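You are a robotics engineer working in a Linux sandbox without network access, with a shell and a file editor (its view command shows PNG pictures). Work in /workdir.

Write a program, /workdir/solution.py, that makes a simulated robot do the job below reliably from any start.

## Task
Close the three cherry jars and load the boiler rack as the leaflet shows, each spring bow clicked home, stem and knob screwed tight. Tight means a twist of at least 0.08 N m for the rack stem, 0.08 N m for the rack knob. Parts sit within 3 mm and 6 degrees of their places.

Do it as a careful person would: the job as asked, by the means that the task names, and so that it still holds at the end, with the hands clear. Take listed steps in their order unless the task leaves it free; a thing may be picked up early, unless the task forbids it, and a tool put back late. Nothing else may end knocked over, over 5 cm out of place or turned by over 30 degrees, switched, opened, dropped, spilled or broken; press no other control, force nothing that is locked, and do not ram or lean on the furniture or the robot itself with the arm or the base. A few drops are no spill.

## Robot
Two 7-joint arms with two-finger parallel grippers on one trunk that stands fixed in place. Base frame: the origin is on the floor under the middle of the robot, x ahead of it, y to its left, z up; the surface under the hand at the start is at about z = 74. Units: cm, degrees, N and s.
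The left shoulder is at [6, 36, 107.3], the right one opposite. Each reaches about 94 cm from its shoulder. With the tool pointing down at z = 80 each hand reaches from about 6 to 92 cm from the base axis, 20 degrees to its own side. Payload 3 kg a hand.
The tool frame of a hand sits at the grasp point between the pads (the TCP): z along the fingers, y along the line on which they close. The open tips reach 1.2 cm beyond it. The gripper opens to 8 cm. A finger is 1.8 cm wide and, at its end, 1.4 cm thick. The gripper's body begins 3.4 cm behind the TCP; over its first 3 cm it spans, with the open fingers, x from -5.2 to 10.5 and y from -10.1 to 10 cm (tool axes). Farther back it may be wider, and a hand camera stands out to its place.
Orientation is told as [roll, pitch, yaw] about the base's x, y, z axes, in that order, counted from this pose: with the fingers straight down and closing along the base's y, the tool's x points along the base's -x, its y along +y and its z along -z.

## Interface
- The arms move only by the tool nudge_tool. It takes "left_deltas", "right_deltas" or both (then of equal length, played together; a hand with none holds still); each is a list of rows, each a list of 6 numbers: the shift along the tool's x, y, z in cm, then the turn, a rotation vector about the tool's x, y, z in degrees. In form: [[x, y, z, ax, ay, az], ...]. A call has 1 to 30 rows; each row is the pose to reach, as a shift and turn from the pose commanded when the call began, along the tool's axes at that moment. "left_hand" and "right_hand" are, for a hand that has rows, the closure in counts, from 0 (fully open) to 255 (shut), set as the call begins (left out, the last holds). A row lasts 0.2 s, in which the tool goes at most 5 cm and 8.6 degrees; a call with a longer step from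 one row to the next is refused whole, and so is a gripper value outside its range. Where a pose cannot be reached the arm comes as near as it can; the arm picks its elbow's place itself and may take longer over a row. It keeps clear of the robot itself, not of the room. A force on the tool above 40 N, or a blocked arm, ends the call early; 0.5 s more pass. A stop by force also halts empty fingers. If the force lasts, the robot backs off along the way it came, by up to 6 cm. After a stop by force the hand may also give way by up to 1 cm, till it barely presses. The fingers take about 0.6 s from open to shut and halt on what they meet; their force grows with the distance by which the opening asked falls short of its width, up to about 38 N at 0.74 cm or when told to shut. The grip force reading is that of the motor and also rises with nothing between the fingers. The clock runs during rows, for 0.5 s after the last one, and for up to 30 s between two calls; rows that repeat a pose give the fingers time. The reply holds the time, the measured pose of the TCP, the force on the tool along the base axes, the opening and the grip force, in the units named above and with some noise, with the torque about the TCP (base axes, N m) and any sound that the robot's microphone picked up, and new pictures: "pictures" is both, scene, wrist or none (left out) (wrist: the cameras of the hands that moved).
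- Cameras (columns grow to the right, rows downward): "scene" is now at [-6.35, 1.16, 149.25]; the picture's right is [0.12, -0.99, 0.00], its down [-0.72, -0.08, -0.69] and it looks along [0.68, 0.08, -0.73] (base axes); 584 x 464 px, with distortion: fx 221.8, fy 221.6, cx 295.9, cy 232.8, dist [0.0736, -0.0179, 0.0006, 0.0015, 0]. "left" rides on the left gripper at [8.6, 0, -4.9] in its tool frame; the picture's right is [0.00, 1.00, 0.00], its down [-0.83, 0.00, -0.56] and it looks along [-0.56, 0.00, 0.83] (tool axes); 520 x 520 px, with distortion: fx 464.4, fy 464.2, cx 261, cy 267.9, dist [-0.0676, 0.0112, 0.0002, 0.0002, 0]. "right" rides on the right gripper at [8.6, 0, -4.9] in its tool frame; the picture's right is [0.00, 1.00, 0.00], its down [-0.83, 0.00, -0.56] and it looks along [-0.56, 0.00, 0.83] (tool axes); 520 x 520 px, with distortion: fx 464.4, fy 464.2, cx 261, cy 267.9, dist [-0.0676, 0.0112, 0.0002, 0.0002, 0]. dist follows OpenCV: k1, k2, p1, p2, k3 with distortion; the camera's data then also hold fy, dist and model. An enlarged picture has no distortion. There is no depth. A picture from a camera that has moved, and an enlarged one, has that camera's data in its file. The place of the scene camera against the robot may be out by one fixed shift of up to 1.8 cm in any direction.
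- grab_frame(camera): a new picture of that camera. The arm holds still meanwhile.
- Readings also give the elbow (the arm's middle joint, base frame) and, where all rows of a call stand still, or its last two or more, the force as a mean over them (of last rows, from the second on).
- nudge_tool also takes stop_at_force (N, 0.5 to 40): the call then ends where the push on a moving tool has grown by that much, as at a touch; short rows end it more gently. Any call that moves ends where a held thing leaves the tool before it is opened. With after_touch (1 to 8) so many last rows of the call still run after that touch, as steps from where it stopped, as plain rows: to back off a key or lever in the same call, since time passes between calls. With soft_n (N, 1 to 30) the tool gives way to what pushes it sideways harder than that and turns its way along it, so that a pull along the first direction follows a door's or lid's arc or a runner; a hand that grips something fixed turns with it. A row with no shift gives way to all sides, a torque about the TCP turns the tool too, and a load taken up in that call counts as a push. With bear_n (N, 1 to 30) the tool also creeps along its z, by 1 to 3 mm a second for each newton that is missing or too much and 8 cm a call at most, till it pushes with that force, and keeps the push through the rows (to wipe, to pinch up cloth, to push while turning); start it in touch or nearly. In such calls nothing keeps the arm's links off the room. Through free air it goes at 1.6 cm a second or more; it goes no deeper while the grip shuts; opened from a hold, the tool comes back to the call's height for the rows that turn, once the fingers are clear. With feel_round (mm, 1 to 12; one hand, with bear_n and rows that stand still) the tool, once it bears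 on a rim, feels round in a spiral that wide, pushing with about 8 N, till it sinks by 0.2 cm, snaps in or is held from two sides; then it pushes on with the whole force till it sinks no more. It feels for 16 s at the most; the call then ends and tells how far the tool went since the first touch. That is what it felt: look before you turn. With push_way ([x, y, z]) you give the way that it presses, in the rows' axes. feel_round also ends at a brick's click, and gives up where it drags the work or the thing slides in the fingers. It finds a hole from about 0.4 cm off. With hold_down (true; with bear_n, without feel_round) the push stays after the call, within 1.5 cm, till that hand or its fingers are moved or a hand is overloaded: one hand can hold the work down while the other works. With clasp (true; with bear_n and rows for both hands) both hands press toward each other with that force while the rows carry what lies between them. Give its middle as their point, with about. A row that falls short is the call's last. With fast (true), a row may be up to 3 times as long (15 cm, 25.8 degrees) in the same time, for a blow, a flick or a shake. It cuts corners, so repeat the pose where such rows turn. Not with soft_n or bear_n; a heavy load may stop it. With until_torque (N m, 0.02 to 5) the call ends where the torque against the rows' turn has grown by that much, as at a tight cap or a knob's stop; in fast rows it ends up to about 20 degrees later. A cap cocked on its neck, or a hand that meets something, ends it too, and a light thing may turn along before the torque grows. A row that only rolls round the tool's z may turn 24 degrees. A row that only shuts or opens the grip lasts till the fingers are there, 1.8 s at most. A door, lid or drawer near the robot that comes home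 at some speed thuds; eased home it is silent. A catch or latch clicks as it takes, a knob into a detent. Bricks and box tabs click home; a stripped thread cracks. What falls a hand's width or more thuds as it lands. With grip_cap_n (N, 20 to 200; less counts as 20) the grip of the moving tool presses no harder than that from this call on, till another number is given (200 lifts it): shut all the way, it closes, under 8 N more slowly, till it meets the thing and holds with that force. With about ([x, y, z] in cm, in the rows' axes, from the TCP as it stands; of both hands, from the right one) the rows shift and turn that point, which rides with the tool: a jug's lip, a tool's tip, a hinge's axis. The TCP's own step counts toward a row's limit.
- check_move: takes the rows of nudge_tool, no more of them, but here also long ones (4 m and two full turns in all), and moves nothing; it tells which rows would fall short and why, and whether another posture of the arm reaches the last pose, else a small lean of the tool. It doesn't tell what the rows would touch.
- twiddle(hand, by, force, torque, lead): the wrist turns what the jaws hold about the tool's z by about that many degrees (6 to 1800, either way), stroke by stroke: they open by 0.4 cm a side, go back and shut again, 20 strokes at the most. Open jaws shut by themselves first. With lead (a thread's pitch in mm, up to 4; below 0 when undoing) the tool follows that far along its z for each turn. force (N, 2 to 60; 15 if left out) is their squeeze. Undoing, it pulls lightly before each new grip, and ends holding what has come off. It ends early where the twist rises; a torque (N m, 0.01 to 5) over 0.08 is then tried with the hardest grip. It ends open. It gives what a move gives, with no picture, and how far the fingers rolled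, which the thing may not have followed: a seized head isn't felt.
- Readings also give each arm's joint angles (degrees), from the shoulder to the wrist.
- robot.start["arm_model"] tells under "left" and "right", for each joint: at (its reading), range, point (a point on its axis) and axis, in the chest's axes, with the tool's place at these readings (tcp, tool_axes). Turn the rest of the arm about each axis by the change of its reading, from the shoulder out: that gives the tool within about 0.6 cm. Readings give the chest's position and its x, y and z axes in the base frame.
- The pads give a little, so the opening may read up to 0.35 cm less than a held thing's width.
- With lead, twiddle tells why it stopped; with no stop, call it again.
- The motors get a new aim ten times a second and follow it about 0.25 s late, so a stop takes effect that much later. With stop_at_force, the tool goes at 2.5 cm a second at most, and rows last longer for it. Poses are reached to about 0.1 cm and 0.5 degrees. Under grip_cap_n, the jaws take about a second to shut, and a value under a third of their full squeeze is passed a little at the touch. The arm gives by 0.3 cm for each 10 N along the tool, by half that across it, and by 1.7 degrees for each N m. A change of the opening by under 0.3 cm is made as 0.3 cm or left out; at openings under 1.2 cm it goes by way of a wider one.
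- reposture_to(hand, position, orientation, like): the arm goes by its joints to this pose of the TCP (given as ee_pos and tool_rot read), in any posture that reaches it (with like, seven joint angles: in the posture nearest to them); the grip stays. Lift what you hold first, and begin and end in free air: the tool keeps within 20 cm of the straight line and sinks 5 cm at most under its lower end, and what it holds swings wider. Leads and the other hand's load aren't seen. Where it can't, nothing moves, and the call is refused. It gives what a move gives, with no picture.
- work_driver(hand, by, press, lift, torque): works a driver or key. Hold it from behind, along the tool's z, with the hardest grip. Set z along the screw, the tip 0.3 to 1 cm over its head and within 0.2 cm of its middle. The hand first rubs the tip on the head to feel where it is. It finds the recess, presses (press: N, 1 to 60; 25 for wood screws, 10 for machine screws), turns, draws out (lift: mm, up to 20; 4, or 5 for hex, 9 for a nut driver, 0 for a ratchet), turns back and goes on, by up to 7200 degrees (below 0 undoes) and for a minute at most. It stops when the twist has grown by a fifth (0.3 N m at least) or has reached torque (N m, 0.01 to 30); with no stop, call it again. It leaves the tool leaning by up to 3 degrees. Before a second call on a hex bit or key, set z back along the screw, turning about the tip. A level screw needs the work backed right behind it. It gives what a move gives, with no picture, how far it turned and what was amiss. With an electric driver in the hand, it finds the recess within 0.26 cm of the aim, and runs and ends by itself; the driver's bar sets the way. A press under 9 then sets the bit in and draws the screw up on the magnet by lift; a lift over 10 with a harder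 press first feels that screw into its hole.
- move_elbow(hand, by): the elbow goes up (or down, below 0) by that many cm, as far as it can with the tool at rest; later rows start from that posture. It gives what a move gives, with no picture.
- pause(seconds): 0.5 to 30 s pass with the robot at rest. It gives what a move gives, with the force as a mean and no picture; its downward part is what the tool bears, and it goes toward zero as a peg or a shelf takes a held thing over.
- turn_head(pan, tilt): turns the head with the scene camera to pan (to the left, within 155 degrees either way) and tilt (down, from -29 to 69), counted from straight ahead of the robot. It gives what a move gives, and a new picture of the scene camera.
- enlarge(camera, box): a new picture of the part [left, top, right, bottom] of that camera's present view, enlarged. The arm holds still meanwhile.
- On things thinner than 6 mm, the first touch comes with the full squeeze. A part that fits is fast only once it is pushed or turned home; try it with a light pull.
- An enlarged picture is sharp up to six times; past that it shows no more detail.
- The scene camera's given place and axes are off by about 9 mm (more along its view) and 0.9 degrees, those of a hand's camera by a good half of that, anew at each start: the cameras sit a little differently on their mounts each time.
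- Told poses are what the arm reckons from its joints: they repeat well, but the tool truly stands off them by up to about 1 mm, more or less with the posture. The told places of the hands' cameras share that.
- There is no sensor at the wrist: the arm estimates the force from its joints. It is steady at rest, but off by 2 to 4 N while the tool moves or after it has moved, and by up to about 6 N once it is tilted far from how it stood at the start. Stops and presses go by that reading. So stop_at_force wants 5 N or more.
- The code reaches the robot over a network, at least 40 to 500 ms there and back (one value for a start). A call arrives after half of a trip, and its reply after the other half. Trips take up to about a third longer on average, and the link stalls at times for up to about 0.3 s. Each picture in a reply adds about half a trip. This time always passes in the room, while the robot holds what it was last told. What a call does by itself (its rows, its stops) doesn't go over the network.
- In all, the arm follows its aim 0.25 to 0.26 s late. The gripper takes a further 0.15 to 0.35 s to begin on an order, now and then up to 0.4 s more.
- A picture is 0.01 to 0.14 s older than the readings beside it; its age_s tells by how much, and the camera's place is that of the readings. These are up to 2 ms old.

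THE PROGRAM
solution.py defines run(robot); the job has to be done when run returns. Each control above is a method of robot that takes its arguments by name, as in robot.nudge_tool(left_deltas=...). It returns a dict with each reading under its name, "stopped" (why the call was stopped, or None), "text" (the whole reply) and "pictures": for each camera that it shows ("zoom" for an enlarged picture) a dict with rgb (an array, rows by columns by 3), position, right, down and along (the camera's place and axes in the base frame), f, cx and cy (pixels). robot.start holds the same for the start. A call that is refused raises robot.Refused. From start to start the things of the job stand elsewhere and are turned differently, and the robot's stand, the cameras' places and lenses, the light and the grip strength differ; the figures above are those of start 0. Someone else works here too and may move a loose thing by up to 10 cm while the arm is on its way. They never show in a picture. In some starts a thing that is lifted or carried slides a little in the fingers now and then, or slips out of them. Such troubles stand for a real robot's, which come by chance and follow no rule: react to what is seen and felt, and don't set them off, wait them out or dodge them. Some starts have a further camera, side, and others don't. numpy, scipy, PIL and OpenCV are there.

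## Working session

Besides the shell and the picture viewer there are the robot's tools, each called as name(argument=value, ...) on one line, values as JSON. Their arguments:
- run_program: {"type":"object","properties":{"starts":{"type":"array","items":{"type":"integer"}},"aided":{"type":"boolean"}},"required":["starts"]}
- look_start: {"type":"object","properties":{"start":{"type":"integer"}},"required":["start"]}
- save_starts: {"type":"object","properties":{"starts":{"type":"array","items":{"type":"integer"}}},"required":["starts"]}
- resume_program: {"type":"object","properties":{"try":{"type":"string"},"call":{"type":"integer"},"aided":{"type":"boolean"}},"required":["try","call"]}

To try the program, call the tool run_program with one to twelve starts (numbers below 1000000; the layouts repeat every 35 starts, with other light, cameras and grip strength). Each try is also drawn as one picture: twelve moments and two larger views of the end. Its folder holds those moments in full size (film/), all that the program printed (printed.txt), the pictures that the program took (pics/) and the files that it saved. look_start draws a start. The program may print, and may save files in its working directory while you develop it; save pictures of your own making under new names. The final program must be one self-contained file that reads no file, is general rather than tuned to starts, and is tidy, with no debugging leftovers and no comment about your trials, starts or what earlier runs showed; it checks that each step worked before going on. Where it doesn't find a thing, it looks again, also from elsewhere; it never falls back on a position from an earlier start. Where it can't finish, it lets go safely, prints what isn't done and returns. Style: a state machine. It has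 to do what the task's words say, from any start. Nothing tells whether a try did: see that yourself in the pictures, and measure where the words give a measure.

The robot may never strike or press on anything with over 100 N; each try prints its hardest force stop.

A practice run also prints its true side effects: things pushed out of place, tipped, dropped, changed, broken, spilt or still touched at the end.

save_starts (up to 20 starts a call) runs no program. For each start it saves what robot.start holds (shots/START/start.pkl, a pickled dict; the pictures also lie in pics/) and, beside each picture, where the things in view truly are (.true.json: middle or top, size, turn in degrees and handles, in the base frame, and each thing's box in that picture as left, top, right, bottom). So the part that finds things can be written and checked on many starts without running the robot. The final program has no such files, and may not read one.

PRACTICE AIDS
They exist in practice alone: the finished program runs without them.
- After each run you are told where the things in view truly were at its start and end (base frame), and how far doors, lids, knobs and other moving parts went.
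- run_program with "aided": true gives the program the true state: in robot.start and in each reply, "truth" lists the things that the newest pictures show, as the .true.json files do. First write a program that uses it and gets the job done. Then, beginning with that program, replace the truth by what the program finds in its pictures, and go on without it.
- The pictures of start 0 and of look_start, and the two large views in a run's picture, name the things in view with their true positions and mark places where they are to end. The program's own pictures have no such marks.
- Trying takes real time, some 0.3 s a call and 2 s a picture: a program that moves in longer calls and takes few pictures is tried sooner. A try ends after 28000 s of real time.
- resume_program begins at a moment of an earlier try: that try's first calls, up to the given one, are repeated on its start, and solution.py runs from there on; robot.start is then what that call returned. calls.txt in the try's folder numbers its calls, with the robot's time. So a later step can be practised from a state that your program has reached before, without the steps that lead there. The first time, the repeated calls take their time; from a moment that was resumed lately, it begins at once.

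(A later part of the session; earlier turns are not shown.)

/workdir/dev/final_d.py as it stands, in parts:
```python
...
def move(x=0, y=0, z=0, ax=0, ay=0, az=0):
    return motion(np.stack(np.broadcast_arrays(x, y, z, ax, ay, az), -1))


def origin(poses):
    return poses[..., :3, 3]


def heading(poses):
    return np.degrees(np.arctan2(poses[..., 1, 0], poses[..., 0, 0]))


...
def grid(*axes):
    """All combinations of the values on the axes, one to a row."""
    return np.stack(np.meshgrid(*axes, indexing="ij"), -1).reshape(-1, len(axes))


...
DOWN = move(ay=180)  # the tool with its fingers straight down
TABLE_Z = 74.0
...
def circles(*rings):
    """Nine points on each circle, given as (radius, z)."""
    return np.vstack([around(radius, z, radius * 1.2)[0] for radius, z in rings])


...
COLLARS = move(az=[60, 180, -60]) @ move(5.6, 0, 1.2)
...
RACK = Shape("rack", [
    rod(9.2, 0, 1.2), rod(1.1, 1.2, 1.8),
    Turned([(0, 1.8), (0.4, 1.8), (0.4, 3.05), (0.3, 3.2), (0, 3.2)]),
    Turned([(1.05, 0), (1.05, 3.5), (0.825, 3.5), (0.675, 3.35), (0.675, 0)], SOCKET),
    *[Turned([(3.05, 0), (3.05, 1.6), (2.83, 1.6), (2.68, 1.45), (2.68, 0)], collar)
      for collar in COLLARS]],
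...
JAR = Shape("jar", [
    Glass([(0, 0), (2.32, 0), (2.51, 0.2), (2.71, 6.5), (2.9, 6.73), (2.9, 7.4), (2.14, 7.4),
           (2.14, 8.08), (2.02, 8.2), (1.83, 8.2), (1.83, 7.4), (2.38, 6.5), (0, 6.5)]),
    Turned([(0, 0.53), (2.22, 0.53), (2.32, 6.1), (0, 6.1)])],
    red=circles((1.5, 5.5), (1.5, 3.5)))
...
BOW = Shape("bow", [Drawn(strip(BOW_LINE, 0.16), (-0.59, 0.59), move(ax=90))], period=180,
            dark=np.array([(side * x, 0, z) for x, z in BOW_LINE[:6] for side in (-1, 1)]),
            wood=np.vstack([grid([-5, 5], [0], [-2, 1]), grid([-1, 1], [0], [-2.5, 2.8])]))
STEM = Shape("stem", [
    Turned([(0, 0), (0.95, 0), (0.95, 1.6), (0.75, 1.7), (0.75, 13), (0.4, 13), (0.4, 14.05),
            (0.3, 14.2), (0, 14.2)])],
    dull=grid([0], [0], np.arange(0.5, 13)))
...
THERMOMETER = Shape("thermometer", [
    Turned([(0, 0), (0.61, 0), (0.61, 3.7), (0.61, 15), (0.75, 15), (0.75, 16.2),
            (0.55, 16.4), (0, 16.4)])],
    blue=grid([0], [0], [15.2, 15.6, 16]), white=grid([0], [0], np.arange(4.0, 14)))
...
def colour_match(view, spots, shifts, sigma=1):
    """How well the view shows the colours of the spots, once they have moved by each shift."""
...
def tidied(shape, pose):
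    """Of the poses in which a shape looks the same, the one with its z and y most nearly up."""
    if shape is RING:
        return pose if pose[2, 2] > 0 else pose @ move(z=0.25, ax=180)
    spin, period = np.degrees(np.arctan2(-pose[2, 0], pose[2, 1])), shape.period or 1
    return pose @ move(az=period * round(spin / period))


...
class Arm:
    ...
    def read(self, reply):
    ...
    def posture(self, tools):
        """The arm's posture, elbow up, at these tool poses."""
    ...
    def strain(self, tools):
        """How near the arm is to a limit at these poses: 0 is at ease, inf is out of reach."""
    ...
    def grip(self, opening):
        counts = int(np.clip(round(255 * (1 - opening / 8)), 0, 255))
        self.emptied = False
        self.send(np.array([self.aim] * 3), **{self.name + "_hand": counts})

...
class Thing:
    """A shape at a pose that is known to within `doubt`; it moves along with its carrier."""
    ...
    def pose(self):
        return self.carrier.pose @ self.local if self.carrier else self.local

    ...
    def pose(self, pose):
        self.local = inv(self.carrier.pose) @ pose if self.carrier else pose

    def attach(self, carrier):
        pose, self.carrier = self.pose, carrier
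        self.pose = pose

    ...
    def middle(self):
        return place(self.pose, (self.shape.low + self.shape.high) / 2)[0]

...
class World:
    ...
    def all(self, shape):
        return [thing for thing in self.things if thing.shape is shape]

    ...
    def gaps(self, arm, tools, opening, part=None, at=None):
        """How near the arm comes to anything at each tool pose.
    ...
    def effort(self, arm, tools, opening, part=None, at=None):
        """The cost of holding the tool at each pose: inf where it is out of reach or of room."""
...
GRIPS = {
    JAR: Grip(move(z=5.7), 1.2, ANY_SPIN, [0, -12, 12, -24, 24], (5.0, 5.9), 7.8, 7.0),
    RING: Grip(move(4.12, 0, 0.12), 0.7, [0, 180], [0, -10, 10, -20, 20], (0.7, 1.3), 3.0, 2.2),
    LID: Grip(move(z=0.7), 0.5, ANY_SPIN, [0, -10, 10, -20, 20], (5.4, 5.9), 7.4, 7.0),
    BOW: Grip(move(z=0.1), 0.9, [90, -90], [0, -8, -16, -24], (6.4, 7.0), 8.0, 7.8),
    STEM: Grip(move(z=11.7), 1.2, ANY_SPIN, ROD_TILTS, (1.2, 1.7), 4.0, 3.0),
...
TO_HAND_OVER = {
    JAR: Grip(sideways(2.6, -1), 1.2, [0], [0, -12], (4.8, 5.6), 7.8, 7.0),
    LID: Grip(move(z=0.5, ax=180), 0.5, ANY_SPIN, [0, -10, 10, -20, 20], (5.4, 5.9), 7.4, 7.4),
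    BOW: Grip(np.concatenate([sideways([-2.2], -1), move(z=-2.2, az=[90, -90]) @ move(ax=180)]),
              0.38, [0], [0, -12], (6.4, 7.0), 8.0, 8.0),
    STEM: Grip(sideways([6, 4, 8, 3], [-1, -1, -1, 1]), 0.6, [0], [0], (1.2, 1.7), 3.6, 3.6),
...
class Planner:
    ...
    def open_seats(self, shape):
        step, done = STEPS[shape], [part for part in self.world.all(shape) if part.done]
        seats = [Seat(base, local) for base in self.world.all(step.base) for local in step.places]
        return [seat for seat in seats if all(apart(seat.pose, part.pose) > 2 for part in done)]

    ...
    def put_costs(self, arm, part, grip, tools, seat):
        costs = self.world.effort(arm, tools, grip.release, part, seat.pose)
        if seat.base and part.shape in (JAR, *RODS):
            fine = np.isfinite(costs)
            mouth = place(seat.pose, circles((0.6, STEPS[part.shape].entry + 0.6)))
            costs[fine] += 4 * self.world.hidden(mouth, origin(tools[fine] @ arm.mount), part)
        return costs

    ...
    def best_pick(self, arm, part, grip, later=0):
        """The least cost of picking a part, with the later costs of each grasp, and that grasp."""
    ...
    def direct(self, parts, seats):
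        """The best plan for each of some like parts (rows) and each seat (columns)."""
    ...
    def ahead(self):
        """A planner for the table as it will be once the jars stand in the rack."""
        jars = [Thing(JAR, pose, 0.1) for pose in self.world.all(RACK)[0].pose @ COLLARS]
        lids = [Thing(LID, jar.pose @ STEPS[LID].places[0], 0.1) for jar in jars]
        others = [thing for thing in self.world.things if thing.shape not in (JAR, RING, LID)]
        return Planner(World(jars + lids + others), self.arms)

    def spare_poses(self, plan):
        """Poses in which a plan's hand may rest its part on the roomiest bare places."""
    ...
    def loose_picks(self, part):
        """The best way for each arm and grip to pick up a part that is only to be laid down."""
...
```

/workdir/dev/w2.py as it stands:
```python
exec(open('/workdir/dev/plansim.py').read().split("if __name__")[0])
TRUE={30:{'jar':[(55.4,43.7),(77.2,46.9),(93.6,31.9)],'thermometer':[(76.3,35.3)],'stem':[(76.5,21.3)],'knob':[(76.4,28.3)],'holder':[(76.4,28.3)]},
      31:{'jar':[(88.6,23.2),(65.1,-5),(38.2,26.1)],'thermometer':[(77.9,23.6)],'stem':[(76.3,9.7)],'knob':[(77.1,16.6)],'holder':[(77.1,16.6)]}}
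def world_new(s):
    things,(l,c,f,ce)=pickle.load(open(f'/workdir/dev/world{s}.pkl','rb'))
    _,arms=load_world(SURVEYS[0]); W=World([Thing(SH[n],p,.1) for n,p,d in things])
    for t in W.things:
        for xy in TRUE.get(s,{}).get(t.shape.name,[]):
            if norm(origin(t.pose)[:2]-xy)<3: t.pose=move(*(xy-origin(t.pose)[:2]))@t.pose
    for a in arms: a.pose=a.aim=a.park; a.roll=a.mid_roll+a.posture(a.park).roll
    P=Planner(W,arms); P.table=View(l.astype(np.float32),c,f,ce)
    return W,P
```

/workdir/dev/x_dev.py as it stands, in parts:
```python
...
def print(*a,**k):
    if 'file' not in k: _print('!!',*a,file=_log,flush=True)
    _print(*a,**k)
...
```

run_program(starts=[33,34,286709,124127,239449,940858,377120,40855])

```text
start 33: the program ran to its end; ended at 1512 s after 490 calls; force stops 0; side effects: none; picture: runs/044_start33/film.png
truly, at the start (base frame, cm): boiler rack middle [62.0, 4.1, 76.3], turned -5.0 degrees; cherry jar middle [44.8, 20.8, 78.1], turned 30.0 degrees; rubber ring middle [46.1, -16.1, 76.5], turned 173.0 degrees; glass lid middle [55.0, -17.1, 77.0], turned -97.0 degrees; cherry jar middle [73.1, 33.1, 78.1], turned 100.0 degrees; rubber ring middle [45.1, -24.5, 76.5], turned 173.0 degrees; glass lid middle [54.0, -25.6, 77.0], turned -97.0 degrees; cherry jar middle [45.4, 31.7, 78.1], turned 145.0 degrees; rubber ring middle [44.1, -32.9, 76.5], turned 173.0 degrees; glass lid middle [53.0, -34.0, 77.0], turned -97.0 degrees; boiler thermometer middle [60.2, 36.1, 84.2], turned -102.0 degrees; spring bow middle [40.4, -6.4, 74.6], turned -95.0 degrees; spring bow middle [83.0, -23.6, 74.6], turned -106.0 degrees; spring bow middle [75.5, -19.4, 74.6], turned -87.0 degrees; rack stem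 middle [57.2, 22.5, 83.1], turned -102.0 degrees; rack knob middle [58.7, 29.3, 78.1], turned -102.0 degrees
truly, at the end (base frame, cm): boiler rack middle [62.0, 4.1, 76.3], turned -5.0 degrees; cherry jar middle [57.1, 1.7, 79.3], turned -116.0 degrees; rubber ring middle [67.1, 0.6, 82.7], turned -35.0 degrees; glass lid middle [57.1, 1.7, 83.4], turned -34.0 degrees; cherry jar middle [62.5, 9.6, 79.3], turned -107.0 degrees; rubber ring middle [62.6, 10.0, 82.7], turned 84.0 degrees; glass lid middle [62.5, 9.5, 83.4], turned -169.0 degrees; cherry jar middle [66.6, 0.9, 79.3], turned -83.0 degrees; rubber ring middle [56.6, 1.5, 82.7], turned -156.0 degrees; glass lid middle [66.6, 0.9, 83.4], turned 34.0 degrees; boiler thermometer middle [68.6, 7.2, 83.4], turned 139.0 degrees; spring bow middle [57.1, 1.7, 83.3], turned -65.0 degrees; spring bow middle [62.5, 9.6, 83.3], turned -5.0 degrees; spring bow middle [66.6, 0.9, 83.3], turned 56.0 degrees; rack stem middle [62.0, 4.1, 82.9], turned -47.0 degrees; rack knob middle [62.0, 4.1, 90.9], turned 158.0 degrees
locate: the jar isn't where it was
locate: the bow isn't where it was
The jars are closed, the rack is loaded.

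start 34: the program ran to its end; ended at 1245 s after 438 calls; force stops 0; side effects: none; picture: runs/044_start34/film.png
truly, at the start (base frame, cm): boiler rack middle [51.9, 3.1, 76.3], turned 62.0 degrees; cherry jar middle [70.8, 44.8, 78.1], turned -25.0 degrees; rubber ring middle [56.9, -20.1, 76.5], turned 175.0 degrees; glass lid middle [65.7, -20.9, 77.0], turned -95.0 degrees; cherry jar middle [51.7, 25.6, 78.1], turned -179.0 degrees; rubber ring middle [56.1, -28.6, 76.5], turned 175.0 degrees; glass lid middle [65.0, -29.3, 77.0], turned -95.0 degrees; cherry jar middle [47.0, 39.8, 78.1], turned 119.0 degrees; rubber ring middle [55.4, -37.0, 76.5], turned 175.0 degrees; glass lid middle [64.2, -37.8, 77.0], turned -95.0 degrees; boiler thermometer middle [72.4, 28.5, 84.2], turned -92.0 degrees; spring bow middle [76.7, 5.2, 74.6], turned 179.0 degrees; spring bow middle [76.5, -3.0, 74.6], turned 77.0 degrees; spring bow middle [77.4, -34.1, 74.6], turned -3.0 degrees; rack stem middle [71.9, 14.5, 83.1], turned -92.0 degrees; rack knob middle [72.1, 21.5, 78.1], turned -92.0 degrees
truly, at the end (base frame, cm): boiler rack middle [51.9, 3.1, 76.3], turned 62.0 degrees; cherry jar middle [52.1, -2.6, 79.3], turned 167.0 degrees; rubber ring middle [52.2, -3.1, 82.7], turned -87.0 degrees; glass lid middle [52.2, -2.6, 83.4], turned -10.0 degrees; cherry jar middle [56.7, 6.1, 79.3], turned -87.0 degrees; rubber ring middle [57.2, 6.3, 82.7], turned 32.0 degrees; glass lid middle [47.1, 5.6, 83.4], turned -165.0 degrees; cherry jar middle [47.0, 5.6, 79.3], turned 99.0 degrees; rubber ring middle [46.6, 5.8, 82.7], turned 152.0 degrees; glass lid middle [56.8, 6.1, 83.4], turned 146.0 degrees; boiler thermometer middle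 [51.6, 10.4, 83.4], turned -143.0 degrees; spring bow middle [47.0, 5.6, 83.3], turned -118.0 degrees; spring bow middle [52.1, -2.6, 83.3], turned 2.0 degrees; spring bow middle [56.7, 6.1, 83.3], turned 121.0 degrees; rack stem middle [51.9, 3.1, 82.9], turned 168.0 degrees; rack knob middle [51.9, 3.1, 90.9], turned 93.0 degrees
The jars are closed, the rack is loaded.

start 286709: the program ran to its end; ended at 1808 s after 576 calls; force stops 0; side effects: none; picture: runs/044_start286709/film.png
truly, at the start (base frame, cm): boiler rack middle [50.1, 13.4, 76.3], turned -137.0 degrees; cherry jar middle [75.4, 46.9, 78.1], turned -149.0 degrees; rubber ring middle [54.6, -10.2, 76.5], turned 153.0 degrees; glass lid middle [62.5, -14.2, 77.0], turned -117.0 degrees; cherry jar middle [63.2, 48.1, 78.1], turned -33.0 degrees; rubber ring middle [50.7, -17.7, 76.5], turned 153.0 degrees; glass lid middle [58.6, -21.8, 77.0], turned -117.0 degrees; cherry jar middle [88.8, 33.0, 78.1], turned -52.0 degrees; rubber ring middle [46.8, -25.3, 76.5], turned 153.0 degrees; glass lid middle [54.8, -29.4, 77.0], turned -117.0 degrees; boiler thermometer middle [70.4, 26.7, 84.2], turned -85.0 degrees; spring bow middle [82.5, 20.2, 74.6], turned 73.0 degrees; spring bow middle [85.2, -14.3, 74.6], turned 85.0 degrees; spring bow middle [83.2, 2.4, 74.6], turned -25.0 degrees; rack stem middle [71.7, 12.7, 83.1], turned -85.0 degrees; rack knob middle [71.1, 19.7, 78.1], turned -85.0 degrees
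truly, at the end (base frame, cm): boiler rack middle [50.1, 13.4, 76.3], turned -137.0 degrees; cherry jar middle [51.8, 18.9, 79.3], turned 97.0 degrees; rubber ring middle [54.3, 9.0, 82.7], turned -47.0 degrees; glass lid middle [51.8, 18.9, 83.4], turned 91.0 degrees; cherry jar middle [54.0, 9.3, 79.3], turned -72.0 degrees; rubber ring middle [52.0, 19.3, 82.7], turned 74.0 degrees; glass lid middle [54.1, 9.3, 83.4], turned 9.0 degrees; cherry jar middle [44.8, 12.2, 79.3], turned 134.0 degrees; rubber ring middle [44.3, 12.1, 82.7], turned -167.0 degrees; glass lid middle [44.8, 12.2, 83.4], turned -119.0 degrees; boiler thermometer middle [47.9, 6.4, 83.4], turned -48.0 degrees; spring bow middle [51.8, 18.9, 83.3], turned 163.0 degrees; spring bow middle [54.0, 9.3, 83.3], turned 43.0 degrees; spring bow middle [44.8, 12.2, 83.3], turned -77.0 degrees; rack stem middle [50.1, 13.4, 82.9], turned -59.0 degrees; rack knob middle [50.1, 13.4, 90.9], turned -83.0 degrees
The jars are closed, the rack is loaded.

start 124127: the program ran to its end; ended at 1625 s after 544 calls; force stops 0; side effects: none; picture: runs/044_start124127/film.png
truly, at the start (base frame, cm): boiler rack middle [61.6, 7.1, 76.3], turned 178.0 degrees; cherry jar middle [41.0, 2.3, 78.1], turned -143.0 degrees; rubber ring middle [47.2, -10.1, 76.5], turned -176.0 degrees; glass lid middle [56.1, -9.5, 77.0], turned -86.0 degrees; cherry jar middle [41.5, 22.1, 78.1], turned 94.0 degrees; rubber ring middle [47.8, -18.6, 76.5], turned -176.0 degrees; glass lid middle [56.7, -18.0, 77.0], turned -86.0 degrees; cherry jar middle [62.3, 33.5, 78.1], turned 32.0 degrees; rubber ring middle [48.4, -27.1, 76.5], turned -176.0 degrees; glass lid middle [57.3, -26.5, 77.0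], turned -86.0 degrees; boiler thermometer middle [74.3, 40.7, 84.2], turned -75.0 degrees; spring bow middle [77.9, 4.7, 74.6], turned -97.0 degrees; spring bow middle [79.1, -10.6, 74.6], turned -93.0 degrees; spring bow middle [76.0, -30.2, 74.6], turned -178.0 degrees; rack stem middle [78.0, 27.2, 83.1], turned -75.0 degrees; rack knob middle [76.1, 34.0, 78.1], turned -75.0 degrees
truly, at the end (base frame, cm): boiler rack middle [61.5, 7.1, 76.3], turned 178.0 degrees; cherry jar middle [56.9, 10.0, 79.3], turned 125.0 degrees; rubber ring middle [67.0, 9.9, 82.7], turned 27.0 degrees; glass lid middle [57.0, 10.1, 83.4], turned 31.0 degrees; cherry jar middle [61.3, 1.6, 79.3], turned 115.0 degrees; rubber ring middle [56.5, 10.3, 82.7], turned 148.0 degrees; glass lid middle [66.7, 9.7, 83.4], turned 129.0 degrees; cherry jar middle [66.6, 9.7, 79.3], turned 37.0 degrees; rubber ring middle [61.3, 1.1, 82.7], turned -92.0 degrees; glass lid middle [61.3, 1.6, 83.4], turned -56.0 degrees; boiler thermometer middle [55.1, 3.7, 83.4], turned -85.0 degrees; spring bow middle [61.3, 1.6, 83.3], turned 177.0 degrees; spring bow middle [66.6, 9.7, 83.3], turned 118.0 degrees; spring bow middle [56.9, 10.0, 83.3], turned 58.0 degrees; rack stem middle [61.5, 7.1, 82.9], turned 15.0 degrees; rack knob middle [61.5, 7.1, 90.9], turned -102.0 degrees
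The jars are closed, the rack is loaded.

start 239449: the program ran to its end; ended at 1309 s after 450 calls; force stops 0; side effects: none; picture: runs/044_start239449/film.png
truly, at the start (base frame, cm): boiler rack middle [61.2, 7.2, 76.3], turned -4.0 degrees; cherry jar middle [44.7, 11.6, 78.1], turned 98.0 degrees; rubber ring middle [41.5, -15.0, 76.5], turned -160.0 degrees; glass lid middle [49.9, -11.9, 77.0], turned -70.0 degrees; cherry jar middle [36.5, 32.2, 78.1], turned 158.0 degrees; rubber ring middle [44.4, -23.0, 76.5], turned -160.0 degrees; glass lid middle [52.8, -19.9, 77.0], turned -70.0 degrees; cherry jar middle [45.9, 38.4, 78.1], turned -101.0 degrees; rubber ring middle [47.4, -30.9, 76.5], turned -160.0 degrees; glass lid middle [55.7, -27.9, 77.0], turned -70.0 degrees; boiler thermometer middle [69.5, 37.7, 84.2], turned -101.0 degrees; spring bow middle [70.1, -36.8, 74.6], turned -10.0 degrees; spring bow middle [75.4, -7.5, 74.6], turned 94.0 degrees; spring bow middle [78.0, -19.9, 74.6], turned -84.0 degrees; rack stem middle [66.9, 23.9, 83.1], turned -101.0 degrees; rack knob middle [68.2, 30.8, 78.1], turned -101.0 degrees
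truly, at the end (base frame, cm): boiler rack middle [61.2, 7.2, 76.3], turned -4.0 degrees; cherry jar middle [56.3, 4.8, 79.3], turned 56.0 degrees; rubber ring middle [66.3, 3.7, 82.7], turned -34.0 degrees; glass lid middle [56.3, 4.8, 83.4], turned -11.0 degrees; cherry jar middle [65.9, 4.0, 79.3], turned 101.0 degrees; rubber ring middle [55.8, 4.6, 82.7], turned -154.0 degrees; glass lid middle [65.9, 4.0, 83.4], turned -154.0 degrees; cherry jar middle [61.8, 12.8, 79.3], turned -75.0 degrees; rubber ring middle [61.8, 13.2, 82.7], turned 87.0 degrees; glass lid middle [61.8, 12.9, 83.4], turned -139.0 degrees; boiler thermometer middle [67.8, 10.4, 83.4], turned 141.0 degrees; spring bow middle [65.9, 4.0, 83.3], turned 56.0 degrees; spring bow middle [56.3, 4.8, 83.3], turned -64.0 degrees; spring bow middle [61.8, 12.8, 83.3], turned -5.0 degrees; rack stem middle [61.2, 7.2, 82.9], turned -105.0 degrees; rack knob middle [61.2, 7.2, 90.9], turned 168.0 degrees
The jars are closed, the rack is loaded.

start 940858: the program ran to its end; ended at 1588 s after 553 calls; force stops 0; side effects: none; picture: runs/044_start940858/film.png
truly, at the start (base frame, cm): boiler rack middle [60.1, 8.0, 76.3], turned -173.0 degrees; cherry jar middle [79.1, 15.9, 78.1], turned -116.0 degrees; rubber ring middle [58.3, -9.7, 76.5], turned 174.0 degrees; glass lid middle [67.1, -10.7, 77.0], turned -96.0 degrees; cherry jar middle [89.3, 38.4, 78.1], turned -90.0 degrees; rubber ring middle [57.3, -18.2, 76.5], turned 174.0 degrees; glass lid middle [66.2, -19.1, 77.0], turned -96.0 degrees; cherry jar middle [55.7, 24.0, 78.1], turned 35.0 degrees; rubber ring middle [56.4, -26.6, 76.5], turned 174.0 degrees; glass lid middle [65.3, -27.6, 77.0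], turned -96.0 degrees; boiler thermometer middle [75.0, 40.8, 84.2], turned -91.0 degrees; spring bow middle [77.2, -7.5, 76.7], turned -4.0 degrees; spring bow middle [86.7, -17.9, 74.6], turned -95.0 degrees; spring bow middle [82.7, 4.4, 74.6], turned -31.0 degrees; rack stem middle [74.7, 26.8, 83.1], turned -91.0 degrees; rack knob middle [74.8, 33.8, 78.1], turned -91.0 degrees
truly, at the end (base frame, cm): boiler rack middle [60.1, 8.0, 76.3], turned -173.0 degrees; cherry jar middle [64.7, 11.4, 79.3], turned 161.0 degrees; rubber ring middle [65.0, 11.7, 82.7], turned 38.0 degrees; glass lid middle [64.6, 11.5, 83.4], turned -134.0 degrees; cherry jar middle [55.1, 10.2, 79.3], turned 45.0 degrees; rubber ring middle [61.0, 2.0, 82.7], turned -83.0 degrees; glass lid middle [60.9, 2.6, 83.4], turned -52.0 degrees; cherry jar middle [60.9, 2.5, 79.3], turned -168.0 degrees; rubber ring middle [54.6, 10.4, 82.7], turned 158.0 degrees; glass lid middle [55.1, 10.2, 83.4], turned 91.0 degrees; boiler thermometer middle [54.3, 3.6, 83.4], turned 135.0 degrees; spring bow middle [60.9, 2.5, 83.3], turned 7.0 degrees; spring bow middle [64.7, 11.4, 83.3], turned 128.0 degrees; spring bow middle [55.1, 10.2, 83.3], turned 67.0 degrees; rack stem middle [60.1, 8.0, 82.9], turned 31.0 degrees; rack knob middle [60.1, 8.0, 90.9], turned 47.0 degrees
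The jars are closed, the rack is loaded.

start 377120: the program ran to its end; ended at 496 s after 177 calls; force stops 0; side effects: none; picture: runs/044_start377120/film.png
truly, at the start (base frame, cm): boiler rack middle [58.8, 7.4, 76.3], turned -153.0 degrees; cherry jar middle [55.4, 43.7, 78.1], turned -74.0 degrees; rubber ring middle [58.2, -12.6, 76.5], turned 171.0 degrees; glass lid middle [67.0, -14.0, 77.0], turned -99.0 degrees; cherry jar middle [77.2, 46.9, 78.1], turned 118.0 degrees; rubber ring middle [56.9, -21.0, 76.5], turned 171.0 degrees; glass lid middle [65.7, -22.4, 77.0], turned -99.0 degrees; cherry jar middle [93.6, 31.9, 78.1], turned -157.0 degrees; rubber ring middle [55.6, -29.4, 76.5], turned 171.0 degrees; glass lid middle [64.4, -30.8, 77.0], turned -99.0 degrees; boiler thermometer middle [76.3, 35.3, 84.2], turned -89.0 degrees; spring bow middle [88.7, -29.0, 74.6], turned -9.0 degrees; spring bow middle [74.8, -42.8, 74.6], turned 119.0 degrees; spring bow middle [82.1, 0.3, 74.6], turned 158.0 degrees; rack stem middle [76.5, 21.3, 83.1], turned -89.0 degrees; rack knob middle [76.4, 28.3, 78.1], turned -89.0 degrees
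truly, at the end (base frame, cm): boiler rack middle [58.8, 7.4, 76.3], turned -153.0 degrees; cherry jar middle [61.9, 12.1, 79.3], turned -69.0 degrees; rubber ring middle [58.2, -12.6, 76.5], turned 171.0 degrees; glass lid middle [67.0, -14.0, 77.0], turned -99.0 degrees; cherry jar middle [61.4, 2.4, 79.3], turned 122.0 degrees; rubber ring middle [56.9, -21.0, 76.5], turned 171.0 degrees; glass lid middle [65.7, -22.4, 77.0], turned -99.0 degrees; cherry jar middle [93.6, 31.9, 78.1], turned -157.0 degrees; rubber ring middle [55.6, -29.4, 76.5], turned 171.0 degrees; boiler thermometer middle [76.3, 35.3, 84.2], turned -89.0 degrees; spring bow middle [39.7, 23.7, 74.6], turned 138.0 degrees; spring bow middle [74.8, -42.8, 74.6], turned 119.0 degrees; spring bow middle [39.7, -23.6, 74.6], turned 42.0 degrees; rack stem middle [76.5, 21.3, 83.1], turned -89.0 degrees; rack knob middle [76.4, 28.3, 78.1], turned -89.0 degrees
No hand can get a jar to its place.
Not in place: 1 x jar, 3 x ring, 3 x lid, 3 x bow, 1 x stem, 1 x knob, 1 x thermometer.

start 40855: the program ran to its end; ended at 1468 s after 479 calls; force stops 0; side effects: none; picture: runs/044_start40855/film.png
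truly, at the start (base frame, cm): boiler rack middle [59.0, 13.1, 76.3], turned -98.0 degrees; cherry jar middle [44.3, 34.4, 78.1], turned 134.0 degrees; rubber ring middle [51.0, -7.4, 76.5], turned 164.0 degrees; glass lid middle [59.5, -9.8, 77.0], turned -106.0 degrees; cherry jar middle [33.3, 41.9, 78.1], turned 109.0 degrees; rubber ring middle [48.6, -15.5, 76.5], turned 164.0 degrees; glass lid middle [57.2, -18.0, 77.0], turned -106.0 degrees; cherry jar middle [39.1, 51.4, 78.1], turned 106.0 degrees; rubber ring middle [46.3, -23.7, 76.5], turned 164.0 degrees; glass lid middle [54.8, -26.2, 77.0], turned -106.0 degrees; boiler thermometer middle [68.6, 42.8, 84.2], turned -110.0 degrees; spring bow middle [78.9, -18.6, 74.6], turned 2.0 degrees; spring bow middle [88.4, -6.3, 74.6], turned 128.0 degrees; spring bow middle [70.2, -23.1, 74.6], turned 99.0 degrees; rack stem middle [63.9, 29.7, 83.1], turned -110.0 degrees; rack knob middle [66.2, 36.3, 78.1], turned -110.0 degrees
truly, at the end (base frame, cm): boiler rack middle [59.0, 13.1, 76.3], turned -98.0 degrees; cherry jar middle [55.7, 8.7, 79.3], turned 156.0 degrees; rubber ring middle [56.8, 18.7, 82.7], turned 113.0 degrees; glass lid middle [55.6, 8.7, 83.4], turned 61.0 degrees; cherry jar middle [57.0, 18.3, 79.3], turned 176.0 degrees; rubber ring middle [55.3, 8.3, 82.7], turned -128.0 degrees; glass lid middle [57.0, 18.2, 83.4], turned -62.0 degrees; cherry jar middle [64.6, 12.3, 79.3], turned 144.0 degrees; rubber ring middle [65.2, 12.2, 82.7], turned -8.0 degrees; glass lid middle [64.6, 12.3, 83.4], turned 66.0 degrees; boiler thermometer middle [61.7, 6.4, 83.4], turned 41.0 degrees; spring bow middle [57.0, 18.3, 83.3], turned 22.0 degrees; spring bow middle [55.7, 8.7, 83.3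], turned -38.0 degrees; spring bow middle [64.6, 12.3, 83.3], turned 82.0 degrees; rack stem middle [59.0, 13.1, 82.9], turned 56.0 degrees; rack knob middle [59.0, 13.1, 90.9], turned -160.0 degrees
The jars are closed, the rack is loaded.
```

View /workdir/runs/044_start377120/film.png

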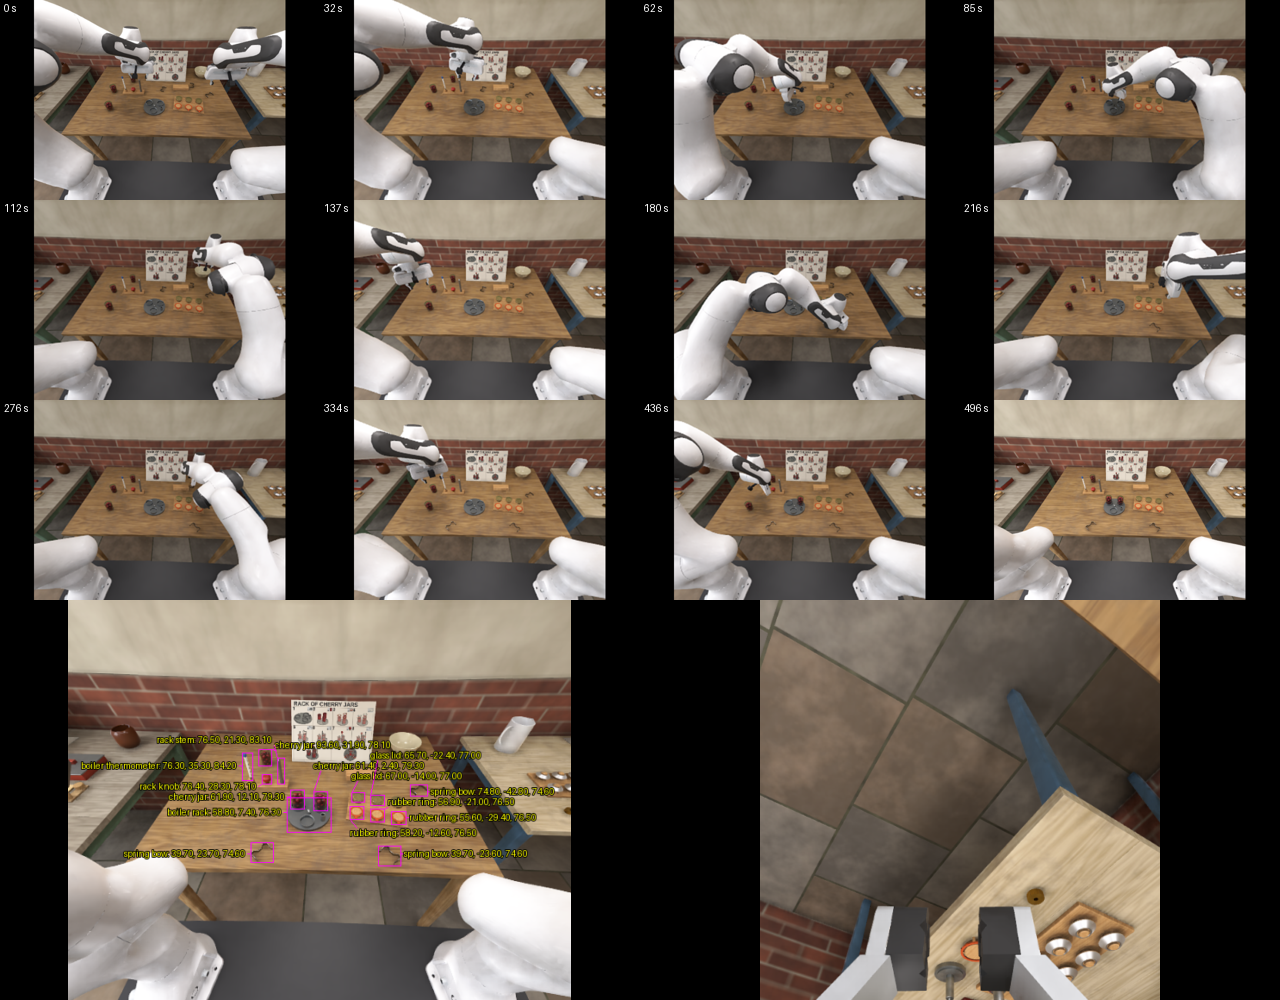

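```bash
cd /workdir; ls runs/044_start377120 runs/044_start377120/pics | head -30; tail -25 runs/044_start377120/calls.txt; cat > /tmp/r30.py <<'E'
exec(open('/workdir/dev/w2.py').read())
W,P=world_new(30)
rack=W.all(RACK)[0]; print(origin(rack.pose),heading(rack.pose))
def near(sh,xy): return min(W.all(sh),key=lambda t:norm(t.middle()[:2]-xy))
for xy,to in (((55.4,43.7),(61.9,12.1)),((77.2,46.9),(61.4,2.4))):
    j=near(JAR,xy); j.pose=min(rack.pose@COLLARS,key=lambda p:norm(origin(p)[:2]-to)); j.attach(rack); j.done=True
for xy,to,yaw in (((82.1,.3),(39.7,23.7),138),((88.7,-29),(39.7,-23.6),42)):
    b=near(BOW,xy); b.pose=move(*to,az=yaw-heading(b.pose))@move(*-b.middle()[:2])@b.pose
jar=near(JAR,(93.6,31.9)); th=W.all(THERMOMETER)[0]
plan=P.plan([jar]); print('plan',plan.cost,plan.part.shape.name)
for gone in ([],[th],W.all(STEM),[th]+W.all(STEM)):
    print([g.shape.name for g in gone],[round(p.cost,1) for p in Planner(World(t for t in W.things if t not in gone),P.arms).loose_picks(jar)])
for p in P.loose_picks(th):
    print(p.arm.name,p.cost,p.index)
    if np.isfinite(p.cost):
        sp=P.spare_poses(p); tools=move(z=.4)@sp@p.grasp
        print(origin(sp)[::8]); print(p.arm.strain(tools).reshape(4,8)); print(W.effort(p.arm,tools,p.grip.release,th,sp[0]).reshape(4,8))
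        laid=[Thing(th.shape,tidied(th.shape,q),.1) for q in sp]
        print(np.array([s.cost for s, in P.ahead().direct(laid,[P.open_seats(th.shape)[0]])]).reshape(4,8))
E
python3 /tmp/r30.py
```

```text
runs/044_start377120:
calls.txt
film
film.png
pics
printed.txt
solution.py

runs/044_start377120/pics:
000_left.json
000_left.png
000_right.json
000_right.png
000_scene.json
000_scene.png
004_scene.json
004_scene.png
005_zoom.json
005_zoom.png
006_zoom.json
006_zoom.png
007_zoom.json
007_zoom.png
008_zoom.json
008_zoom.png
009_zoom.json
009_zoom.png
010_zoom.json
010_zoom.png
013_zoom.json
153 426.6 s nudge_tool
154 426.7 s enlarge
155 436.1 s nudge_tool
156 439.4 s nudge_tool
157 439.5 s enlarge
158 441.6 s nudge_tool
159 441.7 s enlarge
160 443.8 s nudge_tool
161 444.8 s nudge_tool
162 448.4 s nudge_tool
163 450.5 s nudge_tool
164 452.8 s nudge_tool
165 456.4 s nudge_tool
166 456.5 s enlarge
167 459.0 s nudge_tool
168 461.6 s nudge_tool
169 461.7 s enlarge
170 464.2 s nudge_tool
171 467.9 s nudge_tool
172 469.4 s nudge_tool
173 471.6 s nudge_tool
174 472.8 s nudge_tool
175 472.9 s enlarge
176 492.8 s nudge_tool
177 496.0 s nudge_tool
[58.8  7.4 74. ] -123.43179812336724
plan inf jar
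[] [inf, inf, inf, inf]
['thermometer'] [np.float64(4.3), inf, inf, inf]
['stem'] [inf, inf, inf, inf]
['thermometer', 'stem'] [np.float64(4.3), inf, inf, inf]
left 3.6365579495813845 (np.int64(2), np.int64(0))
[[ 26.66   0.    74.7 ]
 [ 46.66  32.    74.7 ]
 [ 26.66  40.    74.7 ]
 [ 26.66 -40.    74.7 ]]
[[0.12 0.   0.07  inf 0.   0.   0.17 0.25]
 [0.34 0.2  0.   0.08  inf 0.   0.   0.24]
 [0.   0.   0.    inf  inf  inf 0.33 0.  ]
 [ inf 0.68  inf  inf  inf  inf  inf  inf]]
[[0.8  0.68 0.92  inf 0.68 0.71 0.85 0.94]
 [1.02 0.88 0.68 0.78  inf 0.68 1.55 2.89]
 [0.68 0.68 0.72  inf  inf  inf 1.49 0.68]
 [ inf 1.37  inf  inf  inf  inf  inf  inf]]
[[ inf  inf  inf  inf  inf  inf  inf  inf]
 [ inf  inf  inf  inf 1.02  inf  inf  inf]
 [ inf  inf  inf  inf  inf  inf  inf  inf]
 [ inf  inf  inf  inf  inf  inf  inf  inf]]
right inf (np.int64(0), np.int64(0))
```

```bash
cd /workdir; grep -n "def tidied" -A22 dev/src/p2w_strays.py; cat >> /tmp/r30.py <<'E'
p=next(P.loose_picks(th)); sp=P.spare_poses(p)
laid=[Thing(th.shape,tidied(th.shape,q),.1) for q in sp]
A=P.ahead(); seat=P.open_seats(th.shape)[0]
print(laid[0].pose,laid[12].pose, sp[0])
for arm in P.arms:
    g=GRIPS[THERMOMETER]; c=A.put_costs(arm,laid[0],g,seat.pose@g.poses,seat); print(arm.name,c.min(0))
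    print([round(float(A.best_pick(arm,l,TO_HAND_OVER[THERMOMETER])[0]),1) for l in laid])
E
python3 /tmp/r30.py | tail -18
```

```text
99:def tidied(shape, pose):
100-    """Of the poses in which a shape looks the same, the one with its z and y most nearly up."""
101-    if shape is RING:
102-        return pose if pose[2, 2] > 0 else pose @ move(z=0.25, ax=180)
103-    spin, period = np.degrees(np.arctan2(-pose[2, 0], pose[2, 1])), shape.period or 1
104-    return pose @ move(az=period * round(spin / period))
105-
106-
107-def find_stray(views, shape, known, spot, reach, seats, homes, hunches):
108-    """The pose of a part that rests about a spot or in a place made for it, and how clear it is.
109-
110-    It goes by what the known (shape, pose) pairs leave unexplained in the views.
111-    """
112-    bare = [view.without(known, shape) for view in views]
113-    poses = [*hunches, *likeliest(bare, shape, rests(shape, known, spot, reach), flips=True)]
114-    about = move(*grid(*[np.arange(-1.2, 1.3, 0.6)] * 2, [0, 0.6]).T)[:, None]
115-    for places in filter(None, (seats, homes)):
116-        poses += list(likeliest(bare, shape, (about @ places).reshape(-1, 4, 4), flips=False))
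117-
118-    def sits(pose, places):
119-        return any(norm((pose - at)[:, 2:]) < 1.5 and (pose - at)[2, 3] > -0.6 for at in places)
120-
121-    # The odds favour a home, a flat rest, and a seat, where a part shows little: a lid hardly.
 [ inf  inf  inf  inf 1.02  inf  inf  inf]
 [ inf  inf  inf  inf  inf  inf  inf  inf]
 [ inf  inf  inf  inf  inf  inf  inf  inf]]
right inf (np.int64(0), np.int64(0))
[[ 0.   -0.    1.   26.66]
 [ 1.    0.   -0.    0.  ]
 [ 0.    1.    0.   74.7 ]
 [ 0.    0.    0.    1.  ]] [[-0.    0.   -1.   65.34]
 [-1.   -0.    0.   32.  ]
 [ 0.    1.    0.   74.7 ]
 [ 0.    0.    0.    1.  ]] [[ 0.   -0.    1.   26.66]
 [ 0.87  0.5  -0.    0.  ]
 [-0.5   0.87  0.   74.7 ]
 [ 0.    0.    0.    1.  ]]
left [0.05 0.   0.   0.33 0.  ]
[inf, inf, inf, inf, inf, inf, inf, inf, inf, inf, inf, inf, 0.9, inf, inf, inf, inf, inf, inf, inf, inf, inf, inf, inf, inf, inf, inf, inf, inf, inf, inf, inf]
right [0.08 0.   0.   0.   0.  ]
[inf, inf, inf, inf, inf, inf, inf, inf, inf, inf, inf, inf, inf, inf, inf, inf, inf, inf, inf, inf, inf, inf, inf, inf, inf, inf, inf, inf, inf, inf, inf, inf]
```

```bash
cd /workdir; cat >> /tmp/r30.py <<'E'
print('---')
g=TO_HAND_OVER[THERMOMETER]; a=P.arms[0]
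for k in (0,1,12,13):
    T=(laid[k].pose@g.entries).reshape(-1,4,4); print(T[0,:3,2],origin(T)[0],a.strain(T),a.posture(T).bend,A.world.gaps(a,T,3.6,laid[k],laid[k].pose))
E
python3 /tmp/r30.py | sed -n '/---/,$p'
```

```text
---
[ 0. -0. -1.] [34.66  0.   75.4 ] [inf inf inf inf] [12.16 10.58 14.17 10.58] [4.6 4.6 4.6 4.6]
[ 0.  0. -1.] [35.05 -0.95 75.4 ] [inf inf inf inf] [13.19 13.56 12.91 13.56] [4.6 4.6 4.6 4.6]
[-0.  0. -1.] [57.34 32.   75.4 ] [ inf 0.94  inf 0.94] [17.91 20.59 14.75 20.59] [4.6  3.95 4.6  4.6 ]
[-0. -0. -1.] [56.95 32.95 75.4 ] [inf inf inf inf] [17.43 19.23 15.38 19.23] [4.6 4.6 4.6 4.6]
```

```bash
cd /workdir; cat > /tmp/map.py <<'E'
exec(open('/workdir/dev/w2.py').read())
W,P=world_new(30)
xs,ys=np.arange(32,77,4),np.arange(-52,53,4)
spots=move(*grid(xs,ys).T,TABLE_Z)
plumb = spots[:, None] @ move(z=1.5, az=[0, 90,180,270]) @ DOWN
s=np.min([arm.strain(plumb) for arm in P.arms], axis=(0, 2)).reshape(len(xs),-1)
print('   ',' '.join('%3d'%y for y in ys))
for x,r in zip(xs,s): print(x,' ',' '.join('  -' if np.isinf(v) else '%3.1f'%v for v in r))
bare = (colour_match(P.table, {"wood": circles((1, 0), (3, 0), (6, 0))}, spots) > 0.7).reshape(len(xs),-1)
for x,r in zip(xs,bare): print(x,' ',' '.join('  b' if v else '  .' for v in r))
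E
python3 /tmp/map.py
```

```text
    -52 -48 -44 -40 -36 -32 -28 -24 -20 -16 -12  -8  -4   0   4   8  12  16  20  24  28  32  36  40  44  48  52
32     -   -   -   -   -   -   - 0.7 0.4 0.5 0.9   -   -   -   -   - 0.9 0.5 0.4 0.7   -   -   -   -   -   -   -
36     -   -   -   -   - 1.1 0.6 0.3 0.3 0.4 0.6   -   -   -   -   - 0.6 0.4 0.3 0.3 0.6 1.1   -   -   -   -   -
40     -   -   -   -   - 0.6 0.4 0.3 0.2 0.3 0.5 0.7   -   -   - 0.7 0.5 0.3 0.2 0.3 0.4 0.6   -   -   -   -   -
44     -   -   -   -   - 0.8 0.4 0.3 0.2 0.2 0.3 0.5 0.8   - 0.8 0.5 0.3 0.2 0.2 0.3 0.4 0.8   -   -   -   -   -
48     -   -   -   -   -   - 0.5 0.4 0.3 0.2 0.3 0.4 0.5 0.8 0.5 0.4 0.3 0.2 0.3 0.4 0.5   -   -   -   -   -   -
52     -   -   -   -   -   - 1.2 0.4 0.4 0.3 0.2 0.3 0.4 0.5 0.4 0.3 0.2 0.3 0.4 0.4 1.2   -   -   -   -   -   -
56     -   -   -   -   -   -   - 0.9 0.4 0.4 0.3 0.2 0.3 0.3 0.3 0.2 0.3 0.4 0.4 0.9   -   -   -   -   -   -   -
60   0.7 0.8 0.9 0.9 0.9 0.9 0.9 0.8 0.7 0.4 0.4 0.3 0.2 0.2 0.2 0.3 0.4 0.4 0.7 0.8 0.9 0.9 0.9 0.9 0.9 0.8 0.7
64   0.4 0.4 0.5 0.5 0.5 0.5 0.5 0.4 0.4 0.3 0.3 0.2 0.2 0.3 0.2 0.2 0.3 0.3 0.4 0.4 0.5 0.5 0.5 0.5 0.5 0.4 0.4
68   0.3 0.3 0.3 0.3 0.3 0.3 0.3 0.3 0.3 0.2 0.2 0.3 0.3 0.3 0.3 0.3 0.2 0.2 0.3 0.3 0.3 0.3 0.3 0.3 0.3 0.3 0.3
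72   0.3 0.2 0.2 0.2 0.2 0.2 0.2 0.2 0.3 0.3 0.3 0.3 0.4 0.4 0.4 0.3 0.3 0.3 0.3 0.2 0.2 0.2 0.2 0.2 0.2 0.2 0.3
76   0.3 0.3 0.3 0.3 0.3 0.3 0.3 0.3 0.3 0.4 0.4 0.4 0.5 1.2 0.5 0.4 0.4 0.4 0.3 0.3 0.3 0.3 0.3 0.3 0.3 0.3 0.3
32     .   .   b   .   .   .   .   .   .   .   .   .   .   .   .   .   .   .   .   .   .   .   .   .   .   .   .
36     b   b   b   b   b   b   b   b   b   b   b   b   b   b   b   b   b   b   b   b   b   b   b   b   b   b   b
40     b   b   b   b   b   b   b   b   b   b   b   b   b   b   b   b   b   b   b   b   b   b   b   b   b   b   b
44     b   b   b   b   b   b   b   b   b   b   b   b   b   b   b   b   b   b   b   b   b   b   b   b   b   b   b
48     b   b   b   b   b   b   b   b   b   b   b   b   b   b   b   b   b   b   b   b   b   b   b   b   b   b   b
52     b   b   b   b   b   b   b   b   b   b   b   b   b   .   .   .   .   b   b   b   b   b   b   b   b   b   b
56     b   b   b   b   b   .   .   b   .   .   .   b   b   .   .   .   .   .   b   b   b   b   b   b   .   b   b
60     b   b   b   b   b   .   .   .   .   .   .   b   b   .   .   .   .   .   b   b   b   b   b   b   .   .   b
64     b   b   b   b   b   .   b   .   b   .   .   b   b   .   .   .   .   .   b   b   b   b   b   b   b   .   b
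68     b   b   b   b   b   .   b   .   .   .   .   b   b   b   .   .   .   b   b   b   b   b   b   b   b   b   b
72     b   b   b   b   b   b   b   b   b   .   b   b   b   b   b   b   b   b   b   b   b   b   b   b   b   b   b
76     b   b   b   b   b   b   b   b   b   b   b   b   b   b   b   b   b   b   b   b   b   b   b   b   .   .   b
```

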